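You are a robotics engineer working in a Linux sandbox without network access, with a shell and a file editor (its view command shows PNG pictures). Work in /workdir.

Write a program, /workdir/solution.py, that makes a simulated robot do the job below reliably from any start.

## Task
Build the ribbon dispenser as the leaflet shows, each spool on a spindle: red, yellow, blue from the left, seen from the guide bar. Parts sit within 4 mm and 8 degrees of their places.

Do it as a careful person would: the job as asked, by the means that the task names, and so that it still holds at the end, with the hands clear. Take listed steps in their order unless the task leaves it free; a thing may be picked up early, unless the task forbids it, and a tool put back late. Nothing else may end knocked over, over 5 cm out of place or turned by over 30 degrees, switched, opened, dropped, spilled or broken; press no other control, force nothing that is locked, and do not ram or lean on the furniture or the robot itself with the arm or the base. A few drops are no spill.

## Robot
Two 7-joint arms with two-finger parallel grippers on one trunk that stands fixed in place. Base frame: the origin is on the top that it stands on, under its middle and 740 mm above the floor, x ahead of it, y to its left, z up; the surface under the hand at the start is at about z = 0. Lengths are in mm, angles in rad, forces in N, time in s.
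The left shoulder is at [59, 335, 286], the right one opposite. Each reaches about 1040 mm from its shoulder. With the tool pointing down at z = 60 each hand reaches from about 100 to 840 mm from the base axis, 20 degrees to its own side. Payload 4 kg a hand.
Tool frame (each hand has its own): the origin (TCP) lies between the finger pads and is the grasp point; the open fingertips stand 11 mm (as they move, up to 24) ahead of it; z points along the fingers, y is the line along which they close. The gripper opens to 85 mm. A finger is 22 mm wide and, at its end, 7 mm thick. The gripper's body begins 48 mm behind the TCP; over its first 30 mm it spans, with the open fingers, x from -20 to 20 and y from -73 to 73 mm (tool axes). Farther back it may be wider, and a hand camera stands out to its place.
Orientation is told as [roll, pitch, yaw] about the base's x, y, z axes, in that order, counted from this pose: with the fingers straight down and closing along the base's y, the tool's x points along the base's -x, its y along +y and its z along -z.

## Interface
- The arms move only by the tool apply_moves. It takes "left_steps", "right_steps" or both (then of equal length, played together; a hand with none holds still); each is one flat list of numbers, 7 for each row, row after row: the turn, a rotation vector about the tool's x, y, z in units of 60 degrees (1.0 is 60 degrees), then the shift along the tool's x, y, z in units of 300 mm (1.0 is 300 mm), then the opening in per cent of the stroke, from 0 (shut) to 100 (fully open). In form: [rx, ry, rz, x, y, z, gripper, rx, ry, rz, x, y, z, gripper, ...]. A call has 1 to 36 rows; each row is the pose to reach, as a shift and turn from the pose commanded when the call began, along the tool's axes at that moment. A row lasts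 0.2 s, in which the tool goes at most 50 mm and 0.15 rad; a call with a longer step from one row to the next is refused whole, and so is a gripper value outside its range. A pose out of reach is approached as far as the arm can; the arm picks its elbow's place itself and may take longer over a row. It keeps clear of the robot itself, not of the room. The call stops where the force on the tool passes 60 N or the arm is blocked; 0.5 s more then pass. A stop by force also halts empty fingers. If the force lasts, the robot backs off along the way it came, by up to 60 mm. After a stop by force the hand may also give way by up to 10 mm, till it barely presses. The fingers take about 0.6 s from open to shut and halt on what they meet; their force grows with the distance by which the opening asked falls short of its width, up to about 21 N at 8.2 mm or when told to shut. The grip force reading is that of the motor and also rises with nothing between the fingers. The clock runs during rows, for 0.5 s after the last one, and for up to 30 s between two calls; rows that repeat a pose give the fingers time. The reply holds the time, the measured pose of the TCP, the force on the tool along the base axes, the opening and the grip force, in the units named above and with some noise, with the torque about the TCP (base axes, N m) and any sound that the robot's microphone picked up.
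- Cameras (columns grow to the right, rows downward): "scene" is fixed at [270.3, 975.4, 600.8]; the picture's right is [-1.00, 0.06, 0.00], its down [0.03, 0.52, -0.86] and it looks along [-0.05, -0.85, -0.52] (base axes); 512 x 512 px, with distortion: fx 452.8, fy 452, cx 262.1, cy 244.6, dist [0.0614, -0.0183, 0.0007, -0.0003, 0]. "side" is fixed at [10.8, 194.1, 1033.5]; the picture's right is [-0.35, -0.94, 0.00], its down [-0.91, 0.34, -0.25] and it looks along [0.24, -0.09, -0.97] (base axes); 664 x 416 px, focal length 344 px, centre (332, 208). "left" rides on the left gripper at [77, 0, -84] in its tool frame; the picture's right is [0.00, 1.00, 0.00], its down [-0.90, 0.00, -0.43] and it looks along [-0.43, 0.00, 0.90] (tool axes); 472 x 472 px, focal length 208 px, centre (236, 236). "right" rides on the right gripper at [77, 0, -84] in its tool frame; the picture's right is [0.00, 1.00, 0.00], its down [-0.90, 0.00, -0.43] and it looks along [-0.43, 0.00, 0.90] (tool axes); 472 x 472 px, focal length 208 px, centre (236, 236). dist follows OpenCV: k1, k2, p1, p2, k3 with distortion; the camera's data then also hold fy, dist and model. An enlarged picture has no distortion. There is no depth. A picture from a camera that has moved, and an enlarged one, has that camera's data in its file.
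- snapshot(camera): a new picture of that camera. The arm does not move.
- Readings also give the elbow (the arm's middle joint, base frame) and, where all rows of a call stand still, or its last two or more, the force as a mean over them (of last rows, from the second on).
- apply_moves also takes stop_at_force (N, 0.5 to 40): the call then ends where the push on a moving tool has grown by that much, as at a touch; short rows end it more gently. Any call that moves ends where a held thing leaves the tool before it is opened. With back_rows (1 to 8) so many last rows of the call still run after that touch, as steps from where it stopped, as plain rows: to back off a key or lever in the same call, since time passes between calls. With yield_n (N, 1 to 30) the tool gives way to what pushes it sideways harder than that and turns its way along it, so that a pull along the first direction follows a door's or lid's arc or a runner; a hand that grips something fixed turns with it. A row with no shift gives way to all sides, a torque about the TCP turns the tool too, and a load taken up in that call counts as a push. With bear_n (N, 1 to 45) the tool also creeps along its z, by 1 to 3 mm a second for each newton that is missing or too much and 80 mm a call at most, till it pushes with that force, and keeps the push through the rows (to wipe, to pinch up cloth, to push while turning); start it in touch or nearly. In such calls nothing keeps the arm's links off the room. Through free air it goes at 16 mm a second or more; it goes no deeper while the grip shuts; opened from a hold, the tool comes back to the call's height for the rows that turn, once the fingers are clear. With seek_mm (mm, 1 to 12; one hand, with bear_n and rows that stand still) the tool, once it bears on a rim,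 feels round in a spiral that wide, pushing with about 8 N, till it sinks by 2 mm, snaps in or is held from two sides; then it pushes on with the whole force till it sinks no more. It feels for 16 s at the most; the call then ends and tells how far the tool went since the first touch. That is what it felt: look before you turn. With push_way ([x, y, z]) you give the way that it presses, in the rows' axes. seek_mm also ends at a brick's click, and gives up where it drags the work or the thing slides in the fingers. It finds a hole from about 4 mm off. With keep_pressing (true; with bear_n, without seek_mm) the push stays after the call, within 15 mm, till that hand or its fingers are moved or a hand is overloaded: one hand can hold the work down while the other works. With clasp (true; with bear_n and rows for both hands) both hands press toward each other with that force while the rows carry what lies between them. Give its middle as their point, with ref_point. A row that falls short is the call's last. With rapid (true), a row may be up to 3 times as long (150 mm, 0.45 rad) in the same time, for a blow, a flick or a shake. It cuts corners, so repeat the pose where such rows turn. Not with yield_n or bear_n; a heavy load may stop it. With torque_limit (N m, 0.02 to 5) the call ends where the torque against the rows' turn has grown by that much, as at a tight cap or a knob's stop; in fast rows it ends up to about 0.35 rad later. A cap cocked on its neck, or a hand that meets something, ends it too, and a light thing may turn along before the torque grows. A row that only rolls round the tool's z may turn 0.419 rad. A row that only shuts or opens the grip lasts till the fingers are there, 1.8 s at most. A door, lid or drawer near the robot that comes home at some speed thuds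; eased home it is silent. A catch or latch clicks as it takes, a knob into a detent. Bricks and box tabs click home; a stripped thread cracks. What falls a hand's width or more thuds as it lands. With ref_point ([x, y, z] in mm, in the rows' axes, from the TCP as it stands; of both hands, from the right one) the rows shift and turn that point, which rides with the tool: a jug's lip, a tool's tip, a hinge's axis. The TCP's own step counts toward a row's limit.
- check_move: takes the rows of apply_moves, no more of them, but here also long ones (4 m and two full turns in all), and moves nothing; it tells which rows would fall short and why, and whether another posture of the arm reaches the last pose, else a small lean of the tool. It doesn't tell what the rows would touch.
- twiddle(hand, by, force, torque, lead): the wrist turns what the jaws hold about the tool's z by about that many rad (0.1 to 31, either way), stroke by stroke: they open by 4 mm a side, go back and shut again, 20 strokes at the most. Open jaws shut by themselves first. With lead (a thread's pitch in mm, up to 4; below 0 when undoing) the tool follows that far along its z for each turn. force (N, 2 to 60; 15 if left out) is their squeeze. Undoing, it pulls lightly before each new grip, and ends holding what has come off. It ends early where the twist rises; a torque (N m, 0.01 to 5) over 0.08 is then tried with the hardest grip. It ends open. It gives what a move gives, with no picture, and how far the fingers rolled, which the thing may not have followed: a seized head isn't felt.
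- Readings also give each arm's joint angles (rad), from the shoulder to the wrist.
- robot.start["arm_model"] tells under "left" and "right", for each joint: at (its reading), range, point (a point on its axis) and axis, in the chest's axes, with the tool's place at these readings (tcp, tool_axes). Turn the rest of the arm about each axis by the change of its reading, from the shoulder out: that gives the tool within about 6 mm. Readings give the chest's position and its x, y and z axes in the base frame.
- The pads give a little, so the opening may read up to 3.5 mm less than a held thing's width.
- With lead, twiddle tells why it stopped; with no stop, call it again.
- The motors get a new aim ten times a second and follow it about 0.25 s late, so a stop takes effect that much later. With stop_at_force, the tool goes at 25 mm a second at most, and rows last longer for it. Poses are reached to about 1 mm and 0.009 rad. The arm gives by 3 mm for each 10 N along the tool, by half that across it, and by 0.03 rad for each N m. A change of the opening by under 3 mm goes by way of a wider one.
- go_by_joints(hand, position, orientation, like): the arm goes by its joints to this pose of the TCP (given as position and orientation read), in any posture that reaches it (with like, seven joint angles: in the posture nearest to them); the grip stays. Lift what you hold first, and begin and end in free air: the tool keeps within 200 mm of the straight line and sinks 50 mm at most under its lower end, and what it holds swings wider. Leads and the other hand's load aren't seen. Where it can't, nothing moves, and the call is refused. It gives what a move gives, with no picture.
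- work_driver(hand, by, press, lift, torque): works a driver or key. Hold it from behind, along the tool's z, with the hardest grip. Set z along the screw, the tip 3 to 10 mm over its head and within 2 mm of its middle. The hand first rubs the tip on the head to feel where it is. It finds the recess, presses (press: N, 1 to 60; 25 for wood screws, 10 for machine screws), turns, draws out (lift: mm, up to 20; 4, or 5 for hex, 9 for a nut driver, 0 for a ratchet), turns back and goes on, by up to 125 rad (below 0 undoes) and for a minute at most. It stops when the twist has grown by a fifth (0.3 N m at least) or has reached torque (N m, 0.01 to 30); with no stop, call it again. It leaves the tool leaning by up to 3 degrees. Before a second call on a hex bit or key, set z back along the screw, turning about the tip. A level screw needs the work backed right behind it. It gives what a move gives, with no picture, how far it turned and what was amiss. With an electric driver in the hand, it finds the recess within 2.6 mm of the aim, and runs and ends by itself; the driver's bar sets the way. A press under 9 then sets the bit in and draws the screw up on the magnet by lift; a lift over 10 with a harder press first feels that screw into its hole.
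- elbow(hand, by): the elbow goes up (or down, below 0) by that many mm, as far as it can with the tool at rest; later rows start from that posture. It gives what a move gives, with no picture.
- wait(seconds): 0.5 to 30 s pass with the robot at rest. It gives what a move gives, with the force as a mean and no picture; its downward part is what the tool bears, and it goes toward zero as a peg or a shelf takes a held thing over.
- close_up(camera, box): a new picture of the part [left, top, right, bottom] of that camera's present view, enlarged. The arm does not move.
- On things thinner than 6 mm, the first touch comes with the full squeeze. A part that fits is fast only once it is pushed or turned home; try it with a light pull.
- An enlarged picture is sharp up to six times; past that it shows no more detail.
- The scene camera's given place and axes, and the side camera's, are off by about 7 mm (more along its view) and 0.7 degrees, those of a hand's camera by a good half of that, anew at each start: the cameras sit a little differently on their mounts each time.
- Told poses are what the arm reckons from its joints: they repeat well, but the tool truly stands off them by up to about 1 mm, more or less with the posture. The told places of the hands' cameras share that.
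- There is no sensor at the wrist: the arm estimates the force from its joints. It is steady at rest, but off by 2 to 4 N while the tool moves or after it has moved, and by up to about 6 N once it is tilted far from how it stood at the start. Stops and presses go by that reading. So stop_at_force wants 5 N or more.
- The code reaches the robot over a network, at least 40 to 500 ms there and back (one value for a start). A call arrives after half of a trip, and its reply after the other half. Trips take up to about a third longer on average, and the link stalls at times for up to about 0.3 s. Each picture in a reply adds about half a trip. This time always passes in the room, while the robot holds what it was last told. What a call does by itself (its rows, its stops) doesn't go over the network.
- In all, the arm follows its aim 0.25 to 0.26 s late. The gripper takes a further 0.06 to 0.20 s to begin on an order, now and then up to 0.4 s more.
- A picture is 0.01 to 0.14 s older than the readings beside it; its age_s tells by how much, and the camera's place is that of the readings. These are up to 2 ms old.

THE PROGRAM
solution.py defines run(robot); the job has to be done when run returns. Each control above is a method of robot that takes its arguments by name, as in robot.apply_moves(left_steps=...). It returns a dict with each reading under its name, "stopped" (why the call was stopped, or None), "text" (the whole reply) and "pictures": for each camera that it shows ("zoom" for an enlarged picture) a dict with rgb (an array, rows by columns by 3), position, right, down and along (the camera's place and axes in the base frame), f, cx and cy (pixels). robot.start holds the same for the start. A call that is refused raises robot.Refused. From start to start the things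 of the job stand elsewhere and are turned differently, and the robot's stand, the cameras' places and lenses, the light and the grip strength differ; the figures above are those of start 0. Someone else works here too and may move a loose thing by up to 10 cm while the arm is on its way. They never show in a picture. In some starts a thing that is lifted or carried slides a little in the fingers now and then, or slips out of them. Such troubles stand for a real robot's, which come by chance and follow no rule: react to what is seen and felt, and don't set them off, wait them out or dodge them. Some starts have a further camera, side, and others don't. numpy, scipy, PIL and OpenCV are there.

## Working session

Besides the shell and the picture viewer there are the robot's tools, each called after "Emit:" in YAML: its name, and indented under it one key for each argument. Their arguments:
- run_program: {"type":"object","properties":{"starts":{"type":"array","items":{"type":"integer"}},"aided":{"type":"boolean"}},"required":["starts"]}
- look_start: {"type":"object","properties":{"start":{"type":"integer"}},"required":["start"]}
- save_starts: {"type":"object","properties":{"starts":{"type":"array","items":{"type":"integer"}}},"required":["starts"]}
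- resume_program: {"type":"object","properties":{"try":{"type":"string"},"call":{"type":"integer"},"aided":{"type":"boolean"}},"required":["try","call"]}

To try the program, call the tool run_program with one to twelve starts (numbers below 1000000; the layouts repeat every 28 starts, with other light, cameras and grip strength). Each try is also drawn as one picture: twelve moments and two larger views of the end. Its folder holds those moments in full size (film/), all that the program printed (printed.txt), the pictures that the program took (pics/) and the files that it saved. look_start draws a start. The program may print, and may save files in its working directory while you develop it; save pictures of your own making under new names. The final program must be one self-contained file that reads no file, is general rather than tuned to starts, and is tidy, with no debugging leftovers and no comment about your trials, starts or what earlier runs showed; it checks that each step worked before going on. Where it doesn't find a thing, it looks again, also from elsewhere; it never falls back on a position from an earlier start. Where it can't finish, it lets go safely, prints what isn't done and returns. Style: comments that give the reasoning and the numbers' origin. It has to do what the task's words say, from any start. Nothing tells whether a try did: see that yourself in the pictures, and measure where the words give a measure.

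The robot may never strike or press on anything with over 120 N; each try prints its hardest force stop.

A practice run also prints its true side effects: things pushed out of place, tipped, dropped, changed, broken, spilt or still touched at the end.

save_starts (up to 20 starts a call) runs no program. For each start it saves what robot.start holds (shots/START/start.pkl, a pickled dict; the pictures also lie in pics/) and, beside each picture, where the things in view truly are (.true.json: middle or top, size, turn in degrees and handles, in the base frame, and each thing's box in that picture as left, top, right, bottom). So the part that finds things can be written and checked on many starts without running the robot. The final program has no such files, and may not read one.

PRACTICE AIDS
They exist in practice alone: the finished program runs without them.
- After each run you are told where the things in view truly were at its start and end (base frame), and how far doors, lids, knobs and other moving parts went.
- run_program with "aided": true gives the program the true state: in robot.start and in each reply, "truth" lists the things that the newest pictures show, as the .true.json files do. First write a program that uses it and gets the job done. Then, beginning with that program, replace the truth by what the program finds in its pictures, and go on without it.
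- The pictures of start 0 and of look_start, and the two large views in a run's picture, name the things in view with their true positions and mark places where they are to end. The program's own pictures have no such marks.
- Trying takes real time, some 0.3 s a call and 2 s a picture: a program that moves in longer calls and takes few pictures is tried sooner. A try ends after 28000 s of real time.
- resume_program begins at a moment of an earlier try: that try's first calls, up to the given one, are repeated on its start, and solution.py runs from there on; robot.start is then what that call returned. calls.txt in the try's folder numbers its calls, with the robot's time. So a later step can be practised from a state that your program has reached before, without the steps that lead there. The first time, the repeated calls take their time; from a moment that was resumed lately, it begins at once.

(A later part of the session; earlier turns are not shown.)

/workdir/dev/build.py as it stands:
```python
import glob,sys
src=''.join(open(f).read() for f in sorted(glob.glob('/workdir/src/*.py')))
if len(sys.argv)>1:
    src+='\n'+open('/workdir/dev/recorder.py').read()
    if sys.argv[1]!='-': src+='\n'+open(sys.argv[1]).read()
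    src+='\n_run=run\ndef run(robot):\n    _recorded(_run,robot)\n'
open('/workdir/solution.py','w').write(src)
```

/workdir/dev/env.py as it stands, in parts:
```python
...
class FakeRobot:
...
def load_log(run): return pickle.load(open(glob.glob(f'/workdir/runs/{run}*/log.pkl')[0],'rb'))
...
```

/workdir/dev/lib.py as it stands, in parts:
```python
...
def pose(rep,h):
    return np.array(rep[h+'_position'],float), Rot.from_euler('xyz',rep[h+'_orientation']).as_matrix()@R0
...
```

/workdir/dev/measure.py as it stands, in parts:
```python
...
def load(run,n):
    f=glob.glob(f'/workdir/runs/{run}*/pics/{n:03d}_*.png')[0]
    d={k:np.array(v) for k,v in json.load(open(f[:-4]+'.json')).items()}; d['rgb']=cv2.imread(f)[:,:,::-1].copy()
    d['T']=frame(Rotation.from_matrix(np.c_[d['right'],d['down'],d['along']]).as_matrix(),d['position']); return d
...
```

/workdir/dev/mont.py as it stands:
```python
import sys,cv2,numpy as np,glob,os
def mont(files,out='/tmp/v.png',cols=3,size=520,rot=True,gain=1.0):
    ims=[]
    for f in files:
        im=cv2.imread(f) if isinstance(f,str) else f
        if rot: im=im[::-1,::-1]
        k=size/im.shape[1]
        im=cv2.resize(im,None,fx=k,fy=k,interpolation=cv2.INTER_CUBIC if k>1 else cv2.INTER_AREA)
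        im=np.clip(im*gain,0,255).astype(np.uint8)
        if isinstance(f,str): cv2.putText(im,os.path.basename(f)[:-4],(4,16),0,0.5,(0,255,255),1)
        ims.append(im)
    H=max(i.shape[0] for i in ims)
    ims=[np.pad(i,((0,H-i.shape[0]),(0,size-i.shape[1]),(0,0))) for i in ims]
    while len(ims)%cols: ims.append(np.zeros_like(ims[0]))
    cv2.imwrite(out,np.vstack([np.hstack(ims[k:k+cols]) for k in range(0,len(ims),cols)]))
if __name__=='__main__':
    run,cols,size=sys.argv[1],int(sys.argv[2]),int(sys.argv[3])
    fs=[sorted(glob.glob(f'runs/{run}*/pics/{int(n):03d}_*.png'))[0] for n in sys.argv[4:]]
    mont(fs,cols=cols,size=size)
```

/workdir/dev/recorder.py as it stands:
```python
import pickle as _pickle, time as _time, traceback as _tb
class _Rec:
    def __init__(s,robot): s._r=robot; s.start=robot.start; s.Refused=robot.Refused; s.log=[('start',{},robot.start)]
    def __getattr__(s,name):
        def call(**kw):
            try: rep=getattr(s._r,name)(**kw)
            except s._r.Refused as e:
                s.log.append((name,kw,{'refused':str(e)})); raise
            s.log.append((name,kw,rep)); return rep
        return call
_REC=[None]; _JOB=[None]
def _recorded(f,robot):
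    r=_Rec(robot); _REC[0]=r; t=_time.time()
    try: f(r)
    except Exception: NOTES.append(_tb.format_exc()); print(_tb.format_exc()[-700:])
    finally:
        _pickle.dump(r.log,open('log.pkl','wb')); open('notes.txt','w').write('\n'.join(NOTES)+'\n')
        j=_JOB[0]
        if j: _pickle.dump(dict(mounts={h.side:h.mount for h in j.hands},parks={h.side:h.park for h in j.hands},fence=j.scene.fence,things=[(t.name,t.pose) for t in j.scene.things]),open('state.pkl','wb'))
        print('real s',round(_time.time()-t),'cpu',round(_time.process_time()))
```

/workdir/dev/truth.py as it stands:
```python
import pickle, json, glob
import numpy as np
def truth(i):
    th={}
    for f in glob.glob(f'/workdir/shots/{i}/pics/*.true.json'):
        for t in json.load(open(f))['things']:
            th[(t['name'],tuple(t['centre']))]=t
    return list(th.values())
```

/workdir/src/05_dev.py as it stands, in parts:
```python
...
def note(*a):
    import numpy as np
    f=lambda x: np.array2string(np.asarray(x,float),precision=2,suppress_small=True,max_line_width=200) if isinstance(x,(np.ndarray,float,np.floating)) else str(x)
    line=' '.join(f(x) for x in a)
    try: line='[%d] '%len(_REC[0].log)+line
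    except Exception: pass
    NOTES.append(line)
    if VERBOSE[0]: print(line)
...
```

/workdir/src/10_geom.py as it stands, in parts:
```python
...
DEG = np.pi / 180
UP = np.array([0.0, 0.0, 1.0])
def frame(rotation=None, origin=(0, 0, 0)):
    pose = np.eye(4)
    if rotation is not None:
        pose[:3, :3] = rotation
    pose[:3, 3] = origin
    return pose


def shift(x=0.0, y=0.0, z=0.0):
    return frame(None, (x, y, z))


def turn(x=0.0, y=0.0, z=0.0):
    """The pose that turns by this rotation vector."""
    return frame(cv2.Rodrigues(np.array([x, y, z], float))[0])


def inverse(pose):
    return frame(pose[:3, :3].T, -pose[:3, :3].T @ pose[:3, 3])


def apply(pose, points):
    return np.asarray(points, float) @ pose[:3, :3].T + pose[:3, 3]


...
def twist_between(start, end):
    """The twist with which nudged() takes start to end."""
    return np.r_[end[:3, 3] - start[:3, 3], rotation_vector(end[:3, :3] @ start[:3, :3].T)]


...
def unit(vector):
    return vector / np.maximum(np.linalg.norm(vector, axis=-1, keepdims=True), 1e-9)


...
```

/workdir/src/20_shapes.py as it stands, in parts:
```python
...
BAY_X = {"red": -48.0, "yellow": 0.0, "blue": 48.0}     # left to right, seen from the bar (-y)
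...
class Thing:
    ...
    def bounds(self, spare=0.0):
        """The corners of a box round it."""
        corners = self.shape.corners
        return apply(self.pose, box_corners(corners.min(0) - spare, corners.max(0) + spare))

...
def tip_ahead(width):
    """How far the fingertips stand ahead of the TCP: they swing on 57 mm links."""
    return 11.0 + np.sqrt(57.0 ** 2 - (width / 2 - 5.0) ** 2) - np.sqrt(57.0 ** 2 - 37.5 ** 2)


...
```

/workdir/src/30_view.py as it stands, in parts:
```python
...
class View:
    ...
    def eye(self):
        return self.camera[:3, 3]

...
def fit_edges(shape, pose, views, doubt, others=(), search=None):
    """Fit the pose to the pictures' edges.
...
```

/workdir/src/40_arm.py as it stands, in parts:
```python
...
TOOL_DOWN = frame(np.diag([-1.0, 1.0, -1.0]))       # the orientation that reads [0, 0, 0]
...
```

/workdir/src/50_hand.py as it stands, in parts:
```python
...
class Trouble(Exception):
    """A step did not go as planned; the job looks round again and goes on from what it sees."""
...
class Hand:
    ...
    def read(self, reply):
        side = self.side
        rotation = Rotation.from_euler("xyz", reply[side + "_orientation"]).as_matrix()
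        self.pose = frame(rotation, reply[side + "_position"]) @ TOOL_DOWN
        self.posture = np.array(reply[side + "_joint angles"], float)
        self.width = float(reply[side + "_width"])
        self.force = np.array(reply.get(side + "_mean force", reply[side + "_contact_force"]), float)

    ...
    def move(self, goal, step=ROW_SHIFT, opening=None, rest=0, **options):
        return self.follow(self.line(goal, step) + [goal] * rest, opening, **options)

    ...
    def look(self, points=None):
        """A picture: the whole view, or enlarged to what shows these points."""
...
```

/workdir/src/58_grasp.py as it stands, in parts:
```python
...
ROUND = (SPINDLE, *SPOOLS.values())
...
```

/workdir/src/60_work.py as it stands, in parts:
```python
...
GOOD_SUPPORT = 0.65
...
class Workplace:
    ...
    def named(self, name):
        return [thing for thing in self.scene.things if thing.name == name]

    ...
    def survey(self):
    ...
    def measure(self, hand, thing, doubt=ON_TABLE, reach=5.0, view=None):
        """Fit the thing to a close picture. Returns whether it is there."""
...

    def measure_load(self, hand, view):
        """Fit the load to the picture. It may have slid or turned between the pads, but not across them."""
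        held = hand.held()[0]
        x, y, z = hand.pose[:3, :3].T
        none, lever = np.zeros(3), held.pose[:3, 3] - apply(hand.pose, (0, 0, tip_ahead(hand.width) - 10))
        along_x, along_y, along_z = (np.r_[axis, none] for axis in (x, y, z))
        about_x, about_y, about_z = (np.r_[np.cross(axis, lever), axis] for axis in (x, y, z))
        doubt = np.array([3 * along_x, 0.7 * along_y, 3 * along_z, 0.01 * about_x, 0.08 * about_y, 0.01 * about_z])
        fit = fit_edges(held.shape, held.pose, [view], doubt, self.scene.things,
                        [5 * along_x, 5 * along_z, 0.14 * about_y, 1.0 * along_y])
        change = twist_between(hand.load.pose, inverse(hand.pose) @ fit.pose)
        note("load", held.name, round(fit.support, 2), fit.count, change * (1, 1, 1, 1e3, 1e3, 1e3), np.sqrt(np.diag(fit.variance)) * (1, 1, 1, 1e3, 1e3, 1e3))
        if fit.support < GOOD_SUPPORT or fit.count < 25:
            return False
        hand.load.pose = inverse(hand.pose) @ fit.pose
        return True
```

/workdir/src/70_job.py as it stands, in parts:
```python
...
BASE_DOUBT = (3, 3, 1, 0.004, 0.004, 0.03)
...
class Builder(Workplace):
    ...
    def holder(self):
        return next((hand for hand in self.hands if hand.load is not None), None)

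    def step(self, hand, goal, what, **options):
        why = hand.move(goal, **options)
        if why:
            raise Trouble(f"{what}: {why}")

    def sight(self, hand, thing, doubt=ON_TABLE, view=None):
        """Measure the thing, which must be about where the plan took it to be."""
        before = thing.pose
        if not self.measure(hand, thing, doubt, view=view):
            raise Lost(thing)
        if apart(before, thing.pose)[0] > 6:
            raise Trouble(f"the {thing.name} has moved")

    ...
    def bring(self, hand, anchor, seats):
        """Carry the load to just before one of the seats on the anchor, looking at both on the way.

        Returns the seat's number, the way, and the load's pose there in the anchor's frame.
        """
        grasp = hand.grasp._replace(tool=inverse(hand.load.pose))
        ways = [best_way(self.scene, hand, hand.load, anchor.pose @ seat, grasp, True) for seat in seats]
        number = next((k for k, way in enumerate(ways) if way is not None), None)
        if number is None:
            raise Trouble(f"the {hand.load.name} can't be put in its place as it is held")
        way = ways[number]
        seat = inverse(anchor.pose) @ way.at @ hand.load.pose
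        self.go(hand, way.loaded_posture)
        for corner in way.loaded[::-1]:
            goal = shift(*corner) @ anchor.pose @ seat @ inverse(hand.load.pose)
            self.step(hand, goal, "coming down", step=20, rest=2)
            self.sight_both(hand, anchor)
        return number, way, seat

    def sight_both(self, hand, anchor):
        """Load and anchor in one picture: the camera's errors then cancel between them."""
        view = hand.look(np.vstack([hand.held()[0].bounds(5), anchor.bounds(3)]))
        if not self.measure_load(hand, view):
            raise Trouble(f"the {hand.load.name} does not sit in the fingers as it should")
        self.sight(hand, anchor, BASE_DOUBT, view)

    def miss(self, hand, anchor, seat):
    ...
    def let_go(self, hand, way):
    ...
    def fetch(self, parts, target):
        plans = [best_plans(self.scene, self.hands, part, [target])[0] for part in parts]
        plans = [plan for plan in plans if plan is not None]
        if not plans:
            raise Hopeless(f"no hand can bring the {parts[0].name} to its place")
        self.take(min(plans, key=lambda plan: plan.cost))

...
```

View /tmp/v.png

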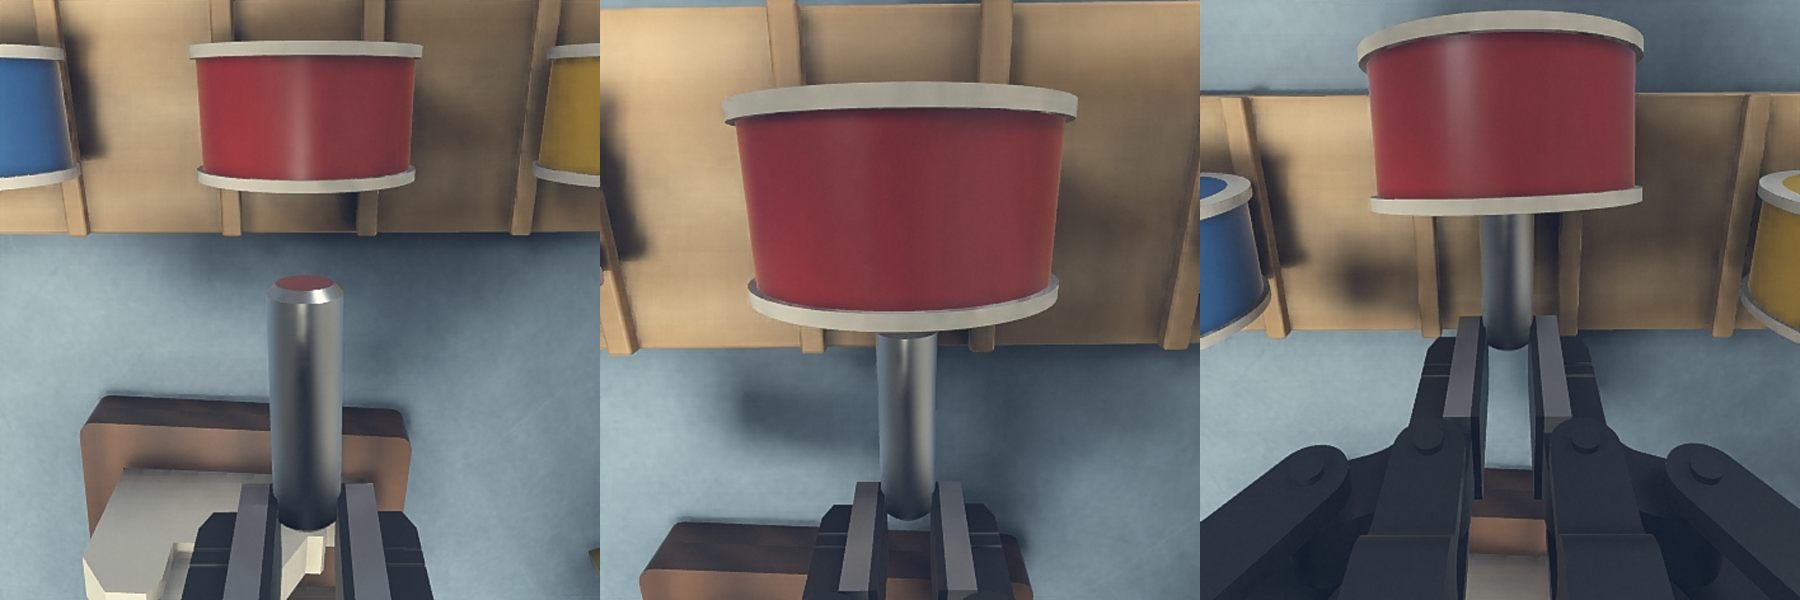

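```bash
cd /workdir; cat > /tmp/a.py <<'E'
exec(open('/workdir/dev/env.py').read())
log=load_log('012_start0')
r=FakeRobot(log[0][2]); H={s:Hand(r,s) for s in('left','right')}
for i,(m,k,rep) in enumerate(log):
    for s,h in H.items():
        if m=='go_by_joints' and k['hand']==s and 'refused' not in rep:
            h.aim=frame(Rotation.from_euler('xyz',k['orientation']).as_matrix(),k['position'])@TOOL_DOWN; h.read(rep)
        if m=='apply_moves' and s+'_steps' in k:
            row=np.array(k[s+'_steps'][-7:]); old=h.aim
            h.aim=h.aim@frame(turn(*row[:3]*60*DEG)[:3,:3],row[3:6]*300); h.read(rep)
            if i>124: print(i,s,len(k[s+'_steps'])//7,'move',twist_between(old,h.aim)[:3],'err',twist_between(h.aim,h.pose)*(1,1,1,1e3,1e3,1e3),h.force,h.width,rep['time_s'])
print(log[143][2]['text'])
E
python3 /tmp/a.py; python3 - <<'E'
import json,glob
print(json.dumps(json.load(open(glob.glob('/workdir/shots/0/pics/*scene.true.json')[0])))[:1500])
E
```

```text
129 left 3 move [-0.  0.  0.] err [ 0.07 -0.03 -0.16  3.82 -1.61 -1.89] [-0.23  1.08 -0.21] 23.1 250.8
131 left 4 move [  0.09  -0.12 -78.24] err [-0.52  0.1  -0.43  0.88 -1.52  1.56] [-2.04  1.33 -0.39] 23.1 252.4
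133 left 1 move [ -0.     0.22 -22.03] err [-0.11  0.28 -0.1   1.75 -0.97  4.37] [-2.6 -0.4  0.6] 23.1 254.0
134 left 2 move [0. 0. 0.] err [-0.11  0.28  0.    1.75 -0.97  4.37] [-2.11 -0.35  0.65] 12.1 255.2
135 left 2 move [ 0.  0. 20.] err [ 0.09 -0.12  0.3   1.04 -1.68  4.37] [-1.2 -0.1 -2.1] 12.1 256.2
136 left 5 move [-0.   0.  80.7] err [-0.11 -0.42  0.8   1.04 -1.68  4.37] [-1.   0.9 -0.5] 12.1 257.8
138 left 3 move [-0.  0. -0.] err [ 0.07  0.16 -0.38  1.91 -2.92 -1.89] [ 0.57 -0.45 -0.33] 11.7 263.3
140 left 7 move [  0.16  -0.37 -83.45] err [-0.19  0.04  0.07  2.54 -0.13 -4.99] [-1.38 -0.68  0.05] 11.7 265.5
142 left 2 move [3.27 3.07 0.32] err [-0.66 -0.43 -0.05 -3.38 -1.06  3.35] [-2.3 -1.1  0.5] 11.7 266.7
143 left 10 move [27.94 25.46 -0.21] err [-0.99  0.3   0.06 -3.38 -1.06  3.35] [-1.48 -0.27 -0.98] 11.7 269.3
145 left 2 move [0. 0. 0.] err [ 0.31  0.1  -0.04  3.64 -2.67  3.49] [-1.54  0.23 -0.22] 18.7 270.7
146 left 3 move [-31.04 -28.29   0.02] err [-0.35 -0.2  -0.06  4.33 -3.4   3.49] [ 0.6 -0.3 -0.6] 18.7 271.9
147 left 5 move [ 0.   -0.   82.94] err [-0.05  0.1   0.11  4.33 -3.4   3.49] [-1.   0.5 -0.4] 18.7 273.4
149 left 3 move [-0. -0. -0.] err [ 0.08  0.2  -0.19 -0.57 -3.81  2.54] [-1.43  0.56 -1.32] 64.5 276.5
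151 left 4 move [  0.57   0.42 -61.85] err [-0.39 -0.22 -0.13 -0.6  -3.76 -3.25] [-0.76  1.12 -1.67] 64.5 278.1
153 left 1 move [ -0.1   -0.12 -43.28] err [-0.59  0.2  -0.55 -2.09 -2.17 -3.28] [-0.2  0.1  0.3] 64.5 280.7
154 left 2 move [0. 0. 0.] err [-0.59  0.2   0.05 -0.73 -3.63 -3.29] [-0.76  0.67 -0.12] 55.7 282.4
155 left 2 move [-0. -0. 20.] err [ 0.01  0.2  -0.55 -0.73 -3.63 -3.29] [-1.6  1.3 -1.8] 55.7 283.4
156 left 5 move [ 0.    0.   84.97] err [ 0.31  0.2   0.18 -1.27  1.34 -3.28] [-0.6  0.1 -0.6] 55.7 284.9
158 left 3 move [-0.  0. -0.] err [-0.48  0.33 -0.32 -2.87 -0.91  4.22] [ 0.58  1.17 -2.06] 55.7 290.8
160 left 4 move [ -0.46  -0.6  -25.5 ] err [-0.02  0.23 -0.23 -0.19  0.95 -1.  ] [-0.75  0.96 -0.71] 55.7 292.5
162 left 2 move [ 0.46  0.13 -3.99] err [-0.28  0.3  -0.24  1.08  2.84 -2.09] [-0.7  1.1  0.7] 55.7 293.8
163 left 10 move [ -0.   -0.  -46.7] err [-0.08  0.2   0.26 -0.26  1.35 -2.09] [-2.   0.8  0.6] 55.7 296.4
164 left 2 move [0. 0. 0.] err [-0.08  0.2   0.16 -0.26  1.35 -2.09] [-1.68  0.82 -0.46] 60.7 297.6
165 left 3 move [ 0.12  0.22 44.17] err [ 0.3  -0.22  0.19  1.89  0.75 -2.08] [-2.2  0.8 -0.4] 60.7 298.8
166 left 2 move [ 0.   0.  31.5] err [ 0.1  -0.02  0.69  1.89  0.75 -2.08] [-0.9  1.  -3.5] 60.7 299.7
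167 left 2 move [0. 0. 0.] err [ 0.1  -0.12  0.19 -0.26  1.35 -2.09] [-1.36  0.62 -2.89] 60.7 300.7
170 left 3 move [-0.  0.  0.] err [ 0.08 -0.28 -0.16  0.99 -1.61 -0.89] [-0.13  1.62 -0.35] 23.5 311.1
172 left 4 move [ -0.55   0.66 -78.15] err [-0.47  0.27 -0.31 -1.88 -1.57 -5.05] [-1.5   0.66  0.18] 23.5 312.7
174 left 1 move [ -0.07   0.01 -22.08] err [-0.01 -0.15 -0.63 -0.5  -0.12 -2.55] [-2.1  0.7  2. ] 23.5 314.3
175 left 2 move [0. 0. 0.] err [ 0.09 -0.15 -0.33 -1.93 -1.52 -4.55] [-2.33  0.9   1.87] 12.1 315.7
176 left 2 move [-0.  0. 20.] err [-0.11  0.35  0.07 -1.93 -1.52 -2.55] [-2.  -0.4  0.1] 12.1 316.7
177 left 5 move [-0.   -0.   80.72] err [-0.01 -0.15  0.05 -1.93 -1.52 -4.55] [-0.6  2.4  0.6] 12.1 318.3
180 left 3 move [-0. -0. -0.] err [ 0.06 -0.1  -0.05 -3.56  0.32  2.83] [-2.08  1.49  0.24] 12.1 334.4
182 left 7 move [  1.39  -0.61 -82.69] err [-0.13  0.12 -0.26  4.74 -1.18  6.09] [-2.31  0.06 -1.3 ] 12.1 336.5
184 left 2 move [-3.33 -3.13  0.66] err [ 0.2  -0.15  0.27  4.9   1.54 -2.02] [ 0.3  0.6 -1.7] 12.1 337.7
185 left 10 move [-27.22 -26.22  -0.22] err [ 0.42 -0.03  0.19  3.41  0.21 -1.94] [-1.53  0.39 -0.21] 12.1 340.3
187 left 6 move [-13.92 -11.84   0.64] err [ 0.14  0.12  0.25 -4.13 -1.14  0.18] [-0.44  0.77 -0.97] 12.1 342.5
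189 left 2 move [0. 0. 0.] err [ 0.24  0.12  0.35 -4.13 -1.14  0.18] [-1.27  0.65 -1.67] 18.7 344.1
190 left 3 move [30.25 29.14  0.02] err [ 0.19 -0.22  0.23 -5.5   0.32  0.18] [-0.9  0.8  0.1] 18.7 345.3
191 left 5 move [ 0.    0.   82.75] err [ 0.09 -0.32  0.18 -3.45 -1.87 -0.82] [-0.6  0.4 -1.5] 18.7 346.9
193 left 3 move [-0.  0.  0.] err [-0.04  0.16 -0.29  3.93 -0.77 -1.53] [-0.31  0.16 -0.05] 64.5 350.0
196 left 2 move [ 0.  0. 60.] err [ 0.16  0.26  0.51  1.79 -1.43 -3.49] [-0.9  0.9 -1.3] 64.0 351.4
time_s: 269.3
left_position: [503.9, 334.6, 56.8]
left_orientation: [0.003, 0.033, -2.382]
left_contact_force: [-1.3, -0.1, -0.8]
left_mean force: [-1.48, -0.27, -0.98]
left_ft_torque: [-0.05, -0.26, -0.03]
left_width: 11.7
left_grasp_force: 20.9
left_joint angles: [0.021, 0.646, 0.03, 1.876, 0.003, 0.595, -0.759]
left_elbow: [312.9, 330.1, 622.0]
right_position: [347.0, -223.8, 665.3]
right_orientation: [-0.145, 0.452, -3.115]
right_contact_force: [0.0, 0.9, 0.6]
right_mean force: [-0.06, 0.88, 0.59]
right_ft_torque: [0.07, 0.22, 0.08]
right_width: 23.1
right_grasp_force: 0.1
right_joint angles: [0.351, -0.101, 0.0, 0.822, 0.0, 1.948, -0.29]
right_elbow: [21.9, -350.1, 704.0]
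left joints allow a turn about the tool's z of: [4.887, -3.316]
chest position: [-0.0, 0.1, 285.9]
chest axes: [[1.0, 0.0, 0.0], [0.0, 1.0, 0.0], [0.0, 0.0, 1.0]]
{"time_s": 0.0, "things": [{"name": "dispenser base", "centre": [359.0, 312.0, 11.0], "size": [192.0, 112.0, 22.0], "yaw": -42.0, "tilt": 0, "foot_top_z": [0.0, 22.0], "box": [135, 291, 249, 374]}, {"name": "dispenser cheek", "centre": [216.0, 195.0, 37.0], "size": [14.0, 84.0, 74.0], "yaw": -146.0, "tilt": 0, "foot_top_z": [0.0, 74.0], "box": [249, 256, 279, 304]}, {"name": "dispenser cheek", "centre": [123.0, 62.0, 37.0], "size": [14.0, 84.0, 74.0], "yaw": 58.0, "tilt": 0, "foot_top_z": [0.0, 74.0], "box": [282, 229, 318, 261]}, {"name": "dispenser cheek", "centre": [87.0, 186.0, 37.0], "size": [14.0, 84.0, 74.0], "yaw": -104.0, "tilt": 0, "foot_top_z": [0.0, 74.0], "box": [303, 256, 332, 291]}, {"name": "dispenser cheek", "centre": [84.0, -106.0, 37.0], "size": [14.0, 84.0, 74.0], "yaw": -103.0, "tilt": 0, "foot_top_z": [0.0, 74.0], "box": [289, 197, 321, 226]}, {"name": "spool spindle", "centre": [235.0, -71.0, 20.0], "size": [12.0, 12.0, 43.0], "yaw": 135.0, "tilt": 90, "foot_top_z": [13.0, 26.0], "box": [243, 220, 257, 230]}, {"name": "red ribbon spool", "centre": [525.0, 353.0, 38.0], "size": [56.0, 56.0, 30.0], "yaw": 132.0, "tilt": 90, "foot_top_z": [8.0, 68.0], "box": [76, 318, 110, 356]}, {"name": "spool spindle", "centre": [266.0, -102.0, 20.0], "size": [12.0, 12.0, 43.0], "yaw": -44.0, "tilt": 90, "foot_top_z": [13.0, 26.0], "box": [231, 215, 245, 224]}, {"name": "yellow ribbon spool", "centre": [584.0, 288.0, 38.0], "size": [56.0, 56.0, 30.0], "yaw": 132.0, "til
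```

```bash
cd /workdir; python3 - <<'E'
import re
p='src/60_work.py'; s=open(p).read()
i=s.index('    def measure_load')
s=s[:i]+'''    def measure_load(self, hand, known=True, view=None):
        """Fit the load to a picture. It may have slid or turned between the pads, but not across them.

        Once it is known, it counts as unmoved unless the picture speaks against that: a half
        hidden load would fit many poses.
        """
        held = hand.held()[0]
        view = hand.look(held.bounds(5)) if view is None else view
        x, y, z = hand.pose[:3, :3].T
        none, lever = np.zeros(3), held.pose[:3, 3] - apply(hand.pose, (0, 0, tip_ahead(hand.width) - 10))
        along_x, along_y, along_z = (np.r_[axis, none] for axis in (x, y, z))
        about_x, about_y, about_z = (np.r_[np.cross(axis, lever), axis] for axis in (x, y, z))
        doubt = np.array([3 * along_x, 0.7 * along_y, 3 * along_z, 0.01 * about_x, 0.08 * about_y, 0.01 * about_z])
        fit = fit_edges(held.shape, held.pose, [view], doubt, self.scene.things,
                        [5 * along_x, 5 * along_z, 0.14 * about_y, 1.0 * along_y])
        note("load free", held.name, round(fit.support, 2), fit.count, twist_between(hand.load.pose, inverse(hand.pose) @ fit.pose) * (1, 1, 1, 1e3, 1e3, 1e3))
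        if known:
            unmoved = fit_edges(held.shape, held.pose, [view], doubt * 0.05, self.scene.things)
            fit = unmoved if unmoved.support > fit.support - 0.08 else fit
        change = twist_between(hand.load.pose, inverse(hand.pose) @ fit.pose)
        note("load", held.name, round(fit.support, 2), fit.count, change * (1, 1, 1, 1e3, 1e3, 1e3), np.sqrt(np.diag(fit.variance)) * (1, 1, 1, 1e3, 1e3, 1e3))
        if fit.support < GOOD_SUPPORT or fit.count < 25:
            return False
        hand.load.pose = inverse(hand.pose) @ fit.pose
        return True
'''
open(p,'w').write(s)
p='src/70_job.py'; s=open(p).read()
s=s.replace('''            self.step(hand, goal, "coming down", step=20, rest=2)
            self.sight_both(hand, anchor)
''','''            self.step(hand, goal, "coming down", step=20, rest=2)
            self.sight_both(hand, anchor, corner is not way.loaded[-1])
''')
s=s.replace('''    def sight_both(self, hand, anchor):
        """Load and anchor in one picture: the camera's errors then cancel between them."""
        view = hand.look(np.vstack([hand.held()[0].bounds(5), anchor.bounds(3)]))
        if not self.measure_load(hand, view):
            raise Trouble(f"the {hand.load.name} does not sit in the fingers as it should")
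        self.sight(hand, anchor, BASE_DOUBT, view)
''','''    def sight_both(self, hand, anchor, known=True):
        """Load and anchor from one place: the camera's errors then cancel between them."""
        if not self.measure_load(hand, known):
            raise Trouble(f"the {hand.load.name} does not sit in the fingers as it should")
        self.sight(hand, anchor, BASE_DOUBT)
''')
open(p,'w').write(s)
E
cat > /tmp/t.py <<'E'
def run(robot):
    b=Builder(robot); b.survey(); b.parts={t.name:t for t in b.scene.things}
    for colour in BAY_X:
        spool=b.parts[colour+' spool']
        taken=[r for t in b.scene.things if t.shape in ROUND for r in t.riders]
        b.fetch([p for p in b.named('spindle') if p not in taken],spool.pose)
        hand=b.holder()
        _,way,seat=b.bring(hand,spool,[np.eye(4)])
        out=unit(way.loaded[0]); side=np.cross(UP,out); sign=np.sign(out@hand.held()[0].pose[:3,0])
        def tip():
            t=apply(hand.held()[0].pose,(-20*sign,0,0))-spool.pose[:3,3]
            ax=spool.pose[:3,0]*np.sign(spool.pose[:3,0]@out); sd=unit(np.cross(UP,ax))
            return np.array([t@ax-15,t@sd,t@np.cross(ax,sd)])
        def goal(d,dy,dz):
            ax=spool.pose[:3,0]*np.sign(spool.pose[:3,0]@out)
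            return shift(*(ax*(35-0.8+d)+side*dy+UP*dz))@spool.pose@seat@inverse(hand.load.pose)
        for dy,dz in ((0,1),(0,-1),(1,0),(-1,0)):
            for k in (0.6,1.0,1.4,1.9):
                hand.move(goal(3,dy*k,dz*k),rest=1)
                hand.move(goal(-1.5,dy*k,dz*k),step=1.5,rest=2)
                t=tip(); before=spool.pose
                b.measure(hand,spool,BASE_DOUBT,6)
                moved=(before[:3,3]-spool.pose[:3,3])@out
                note('PROBE',colour,dy*k,dz*k,'tip',t,'moved',moved,hand.force)
                if moved>0.8: break
        hand.move(goal(3,0,0),rest=1); b.measure(hand,spool,BASE_DOUBT,6)
        for d in (-1.5,-12,-24,-34.2):
            hand.move(goal(d,0,-0.2),step=3,rest=2,stop_at_force=8)
            t=tip(); before=spool.pose
            b.measure(hand,spool,BASE_DOUBT,12)
            note('PROBE in',colour,'tip',t,'moved',(before[:3,3]-spool.pose[:3,3])@out,hand.force)
        b.measure_load(hand)
        spool.riders=[b.let_go(hand,way)]
        hand.move(hand.aim,rest=1); hand.look(spool.bounds(12))
E
python3 dev/build.py /tmp/t.py
```

```text
(no output)
```

Emit:
run_program:
  starts: [0,6,13]

```text
start 0: the program ran to its end; ended at 350 s after 259 calls; force stops 0; side effects: none; picture: runs/013_start0/film.png
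truly, at the start (base frame, mm): dispenser base middle [359.0, 312.0, 11.0], turned -42.0 degrees; dispenser cheek middle [216.0, 195.0, 37.0], turned -146.0 degrees; dispenser cheek middle [123.0, 62.0, 37.0], turned 58.0 degrees; dispenser cheek middle [87.0, 186.0, 37.0], turned -104.0 degrees; dispenser cheek middle [84.0, -106.0, 37.0], turned -103.0 degrees; spool spindle middle [235.0, -71.0, 20.0], turned 135.0 degrees; red ribbon spool middle [525.0, 353.0, 38.0], turned 132.0 degrees; spool spindle middle [266.0, -102.0, 20.0], turned -44.0 degrees; yellow ribbon spool middle [584.0, 288.0, 38.0], turned 132.0 degrees; spool spindle middle [299.0, -134.0, 20.0], turned 136.0 degrees; blue ribbon spool middle [465.0, 417.0, 38.0], turned 132.0 degrees; guide bar middle [356.0, 78.0, 10.0], turned 74.0 degrees; leaflet middle [556.0, 25.0, 133.0], turned -131.0 degrees; spindle rest middle [267.0, -102.0, 10.0], turned -135.0 degrees; spool rest middle [523.0, 354.0, 8.0], turned -138.0 degrees
truly, at the end (base frame, mm): dispenser base middle [359.0, 312.0, 11.0], turned -42.0 degrees; dispenser cheek middle [216.0, 195.0, 37.0], turned -146.0 degrees; dispenser cheek middle [123.0, 62.0, 37.0], turned 58.0 degrees; dispenser cheek middle [87.0, 186.0, 37.0], turned -104.0 degrees; dispenser cheek middle [84.0, -106.0, 37.0], turned -103.0 degrees; spool spindle middle [535.0, 363.0, 37.0], turned -54.0 degrees; red ribbon spool middle [530.0, 359.0, 37.0], turned 126.0 degrees; spool spindle middle [591.0, 293.0, 37.0], turned 125.0 degrees; yellow ribbon spool middle [590.0, 292.0, 38.0], turned 125.0 degrees; spool spindle middle [442.0, 377.0, 26.0], turned 111.0 degrees; blue ribbon spool middle [460.0, 387.0, 27.0], turned 119.0 degrees; guide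 bar middle [356.0, 78.0, 10.0], turned 74.0 degrees; spool rest middle [538.0, 364.0, 8.0], turned -146.0 degrees; leaflet middle [556.0, 25.0, 133.0], turned -131.0 degrees
real s 460 cpu 32

start 6: the program ran to its end; ended at 386 s after 230 calls; force stops 0; side effects: none; picture: runs/013_start6/film.png
truly, at the start (base frame, mm): dispenser base middle [415.0, 25.0, 11.0], turned 2.0 degrees; dispenser cheek middle [239.0, -6.0, 37.0], turned 169.0 degrees; dispenser cheek middle [227.0, 125.0, 37.0], turned -26.0 degrees; dispenser cheek middle [111.0, 160.0, 37.0], turned 157.0 degrees; dispenser cheek middle [-8.0, 170.0, 37.0], turned 162.0 degrees; spool spindle middle [172.0, -74.0, 20.0], turned 59.0 degrees; red ribbon spool middle [610.0, 18.0, 38.0], turned 96.0 degrees; spool spindle middle [150.0, -112.0, 20.0], turned -119.0 degrees; yellow ribbon spool middle [619.0, -70.0, 38.0], turned 96.0 degrees; spool spindle middle [126.0, -152.0, 20.0], turned 60.0 degrees; blue ribbon spool middle [602.0, 105.0, 38.0], turned 96.0 degrees; guide bar middle [382.0, -157.0, 10.0], turned -155.0 degrees; leaflet middle [435.0, -330.0, 133.0], turned 176.0 degrees; spool rest middle [610.0, 20.0, 8.0], turned -174.0 degrees; spindle rest middle [149.0, -113.0, 10.0], turned 149.0 degrees
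truly, at the end (base frame, mm): dispenser base middle [415.0, 25.0, 11.0], turned 2.0 degrees; dispenser cheek middle [239.0, -6.0, 37.0], turned 169.0 degrees; dispenser cheek middle [227.0, 125.0, 37.0], turned -26.0 degrees; dispenser cheek middle [111.0, 160.0, 37.0], turned 157.0 degrees; dispenser cheek middle [-8.0, 170.0, 37.0], turned 162.0 degrees; spool spindle middle [604.0, 19.0, 37.0], turned -86.0 degrees; red ribbon spool middle [611.0, 19.0, 37.0], turned 93.0 degrees; spool spindle middle [610.0, -70.0, 37.0], turned -84.0 degrees; yellow ribbon spool middle [608.0, -71.0, 38.0], turned 96.0 degrees; spool spindle middle [603.0, 109.0, 37.0], turned 94.0 degrees; blue ribbon spool middle [613.0, 109.0, 37.0], turned 95.0 degrees; guide bar middle [382.0, -157.0, 10.0], turned -155.0 degrees; spool rest middle [610.0, 20.0, 8.0], turned -174.0 degrees; leaflet middle [435.0, -330.0, 133.0], turned 176.0 degrees
real s 491 cpu 35

start 13: the program ran to its end; ended at 347 s after 272 calls; force stops 0; side effects: none; picture: runs/013_start13/film.png
truly, at the start (base frame, mm): dispenser base middle [263.0, 144.0, 11.0], turned 92.0 degrees; dispenser cheek middle [297.0, -14.0, 37.0], turned -80.0 degrees; dispenser cheek middle [245.0, -87.0, 37.0], turned 100.0 degrees; dispenser cheek middle [148.0, -156.0, 37.0], turned -106.0 degrees; dispenser cheek middle [375.0, -149.0, 37.0], turned -71.0 degrees; spool spindle middle [445.0, -85.0, 20.0], turned -148.0 degrees; red ribbon spool middle [347.0, 388.0, 38.0], turned -159.0 degrees; spool spindle middle [482.0, -62.0, 20.0], turned 33.0 degrees; yellow ribbon spool middle [429.0, 420.0, 38.0], turned -159.0 degrees; spool spindle middle [521.0, -37.0, 20.0], turned -147.0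 degrees; blue ribbon spool middle [265.0, 356.0, 38.0], turned -159.0 degrees; guide bar middle [402.0, 97.0, 10.0], turned 72.0 degrees; spindle rest middle [483.0, -62.0, 10.0], turned -58.0 degrees; spool rest middle [345.0, 387.0, 8.0], turned -69.0 degrees; leaflet middle [604.0, 218.0, 133.0], turned -92.0 degrees; ribbon carton middle [660.0, 600.0, 40.0], turned -87.0 degrees
truly, at the end (base frame, mm): dispenser base middle [263.0, 144.0, 11.0], turned 92.0 degrees; dispenser cheek middle [297.0, -14.0, 37.0], turned -80.0 degrees; dispenser cheek middle [245.0, -87.0, 37.0], turned 100.0 degrees; dispenser cheek middle [148.0, -156.0, 37.0], turned -106.0 degrees; dispenser cheek middle [375.0, -149.0, 37.0], turned -71.0 degrees; spool spindle middle [345.0, 390.0, 37.0], turned -159.0 degrees; red ribbon spool middle [345.0, 391.0, 38.0], turned -159.0 degrees; spool spindle middle [437.0, 397.0, 37.0], turned -157.0 degrees; yellow ribbon spool middle [437.0, 397.0, 38.0], turned -157.0 degrees; spool spindle middle [262.0, 360.0, 36.0], turned 173.0 degrees; blue ribbon spool middle [255.0, 377.0, 37.0], turned -158.0 degrees; guide bar middle [402.0, 97.0, 10.0], turned 72.0 degrees; spool rest middle [345.0, 387.0, 8.0], turned -69.0 degrees; leaflet middle [604.0, 218.0, 133.0], turned -92.0 degrees; spindle rest middle [483.0, -61.0, 10.0], turned -58.0 degrees
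real s 460 cpu 34
```

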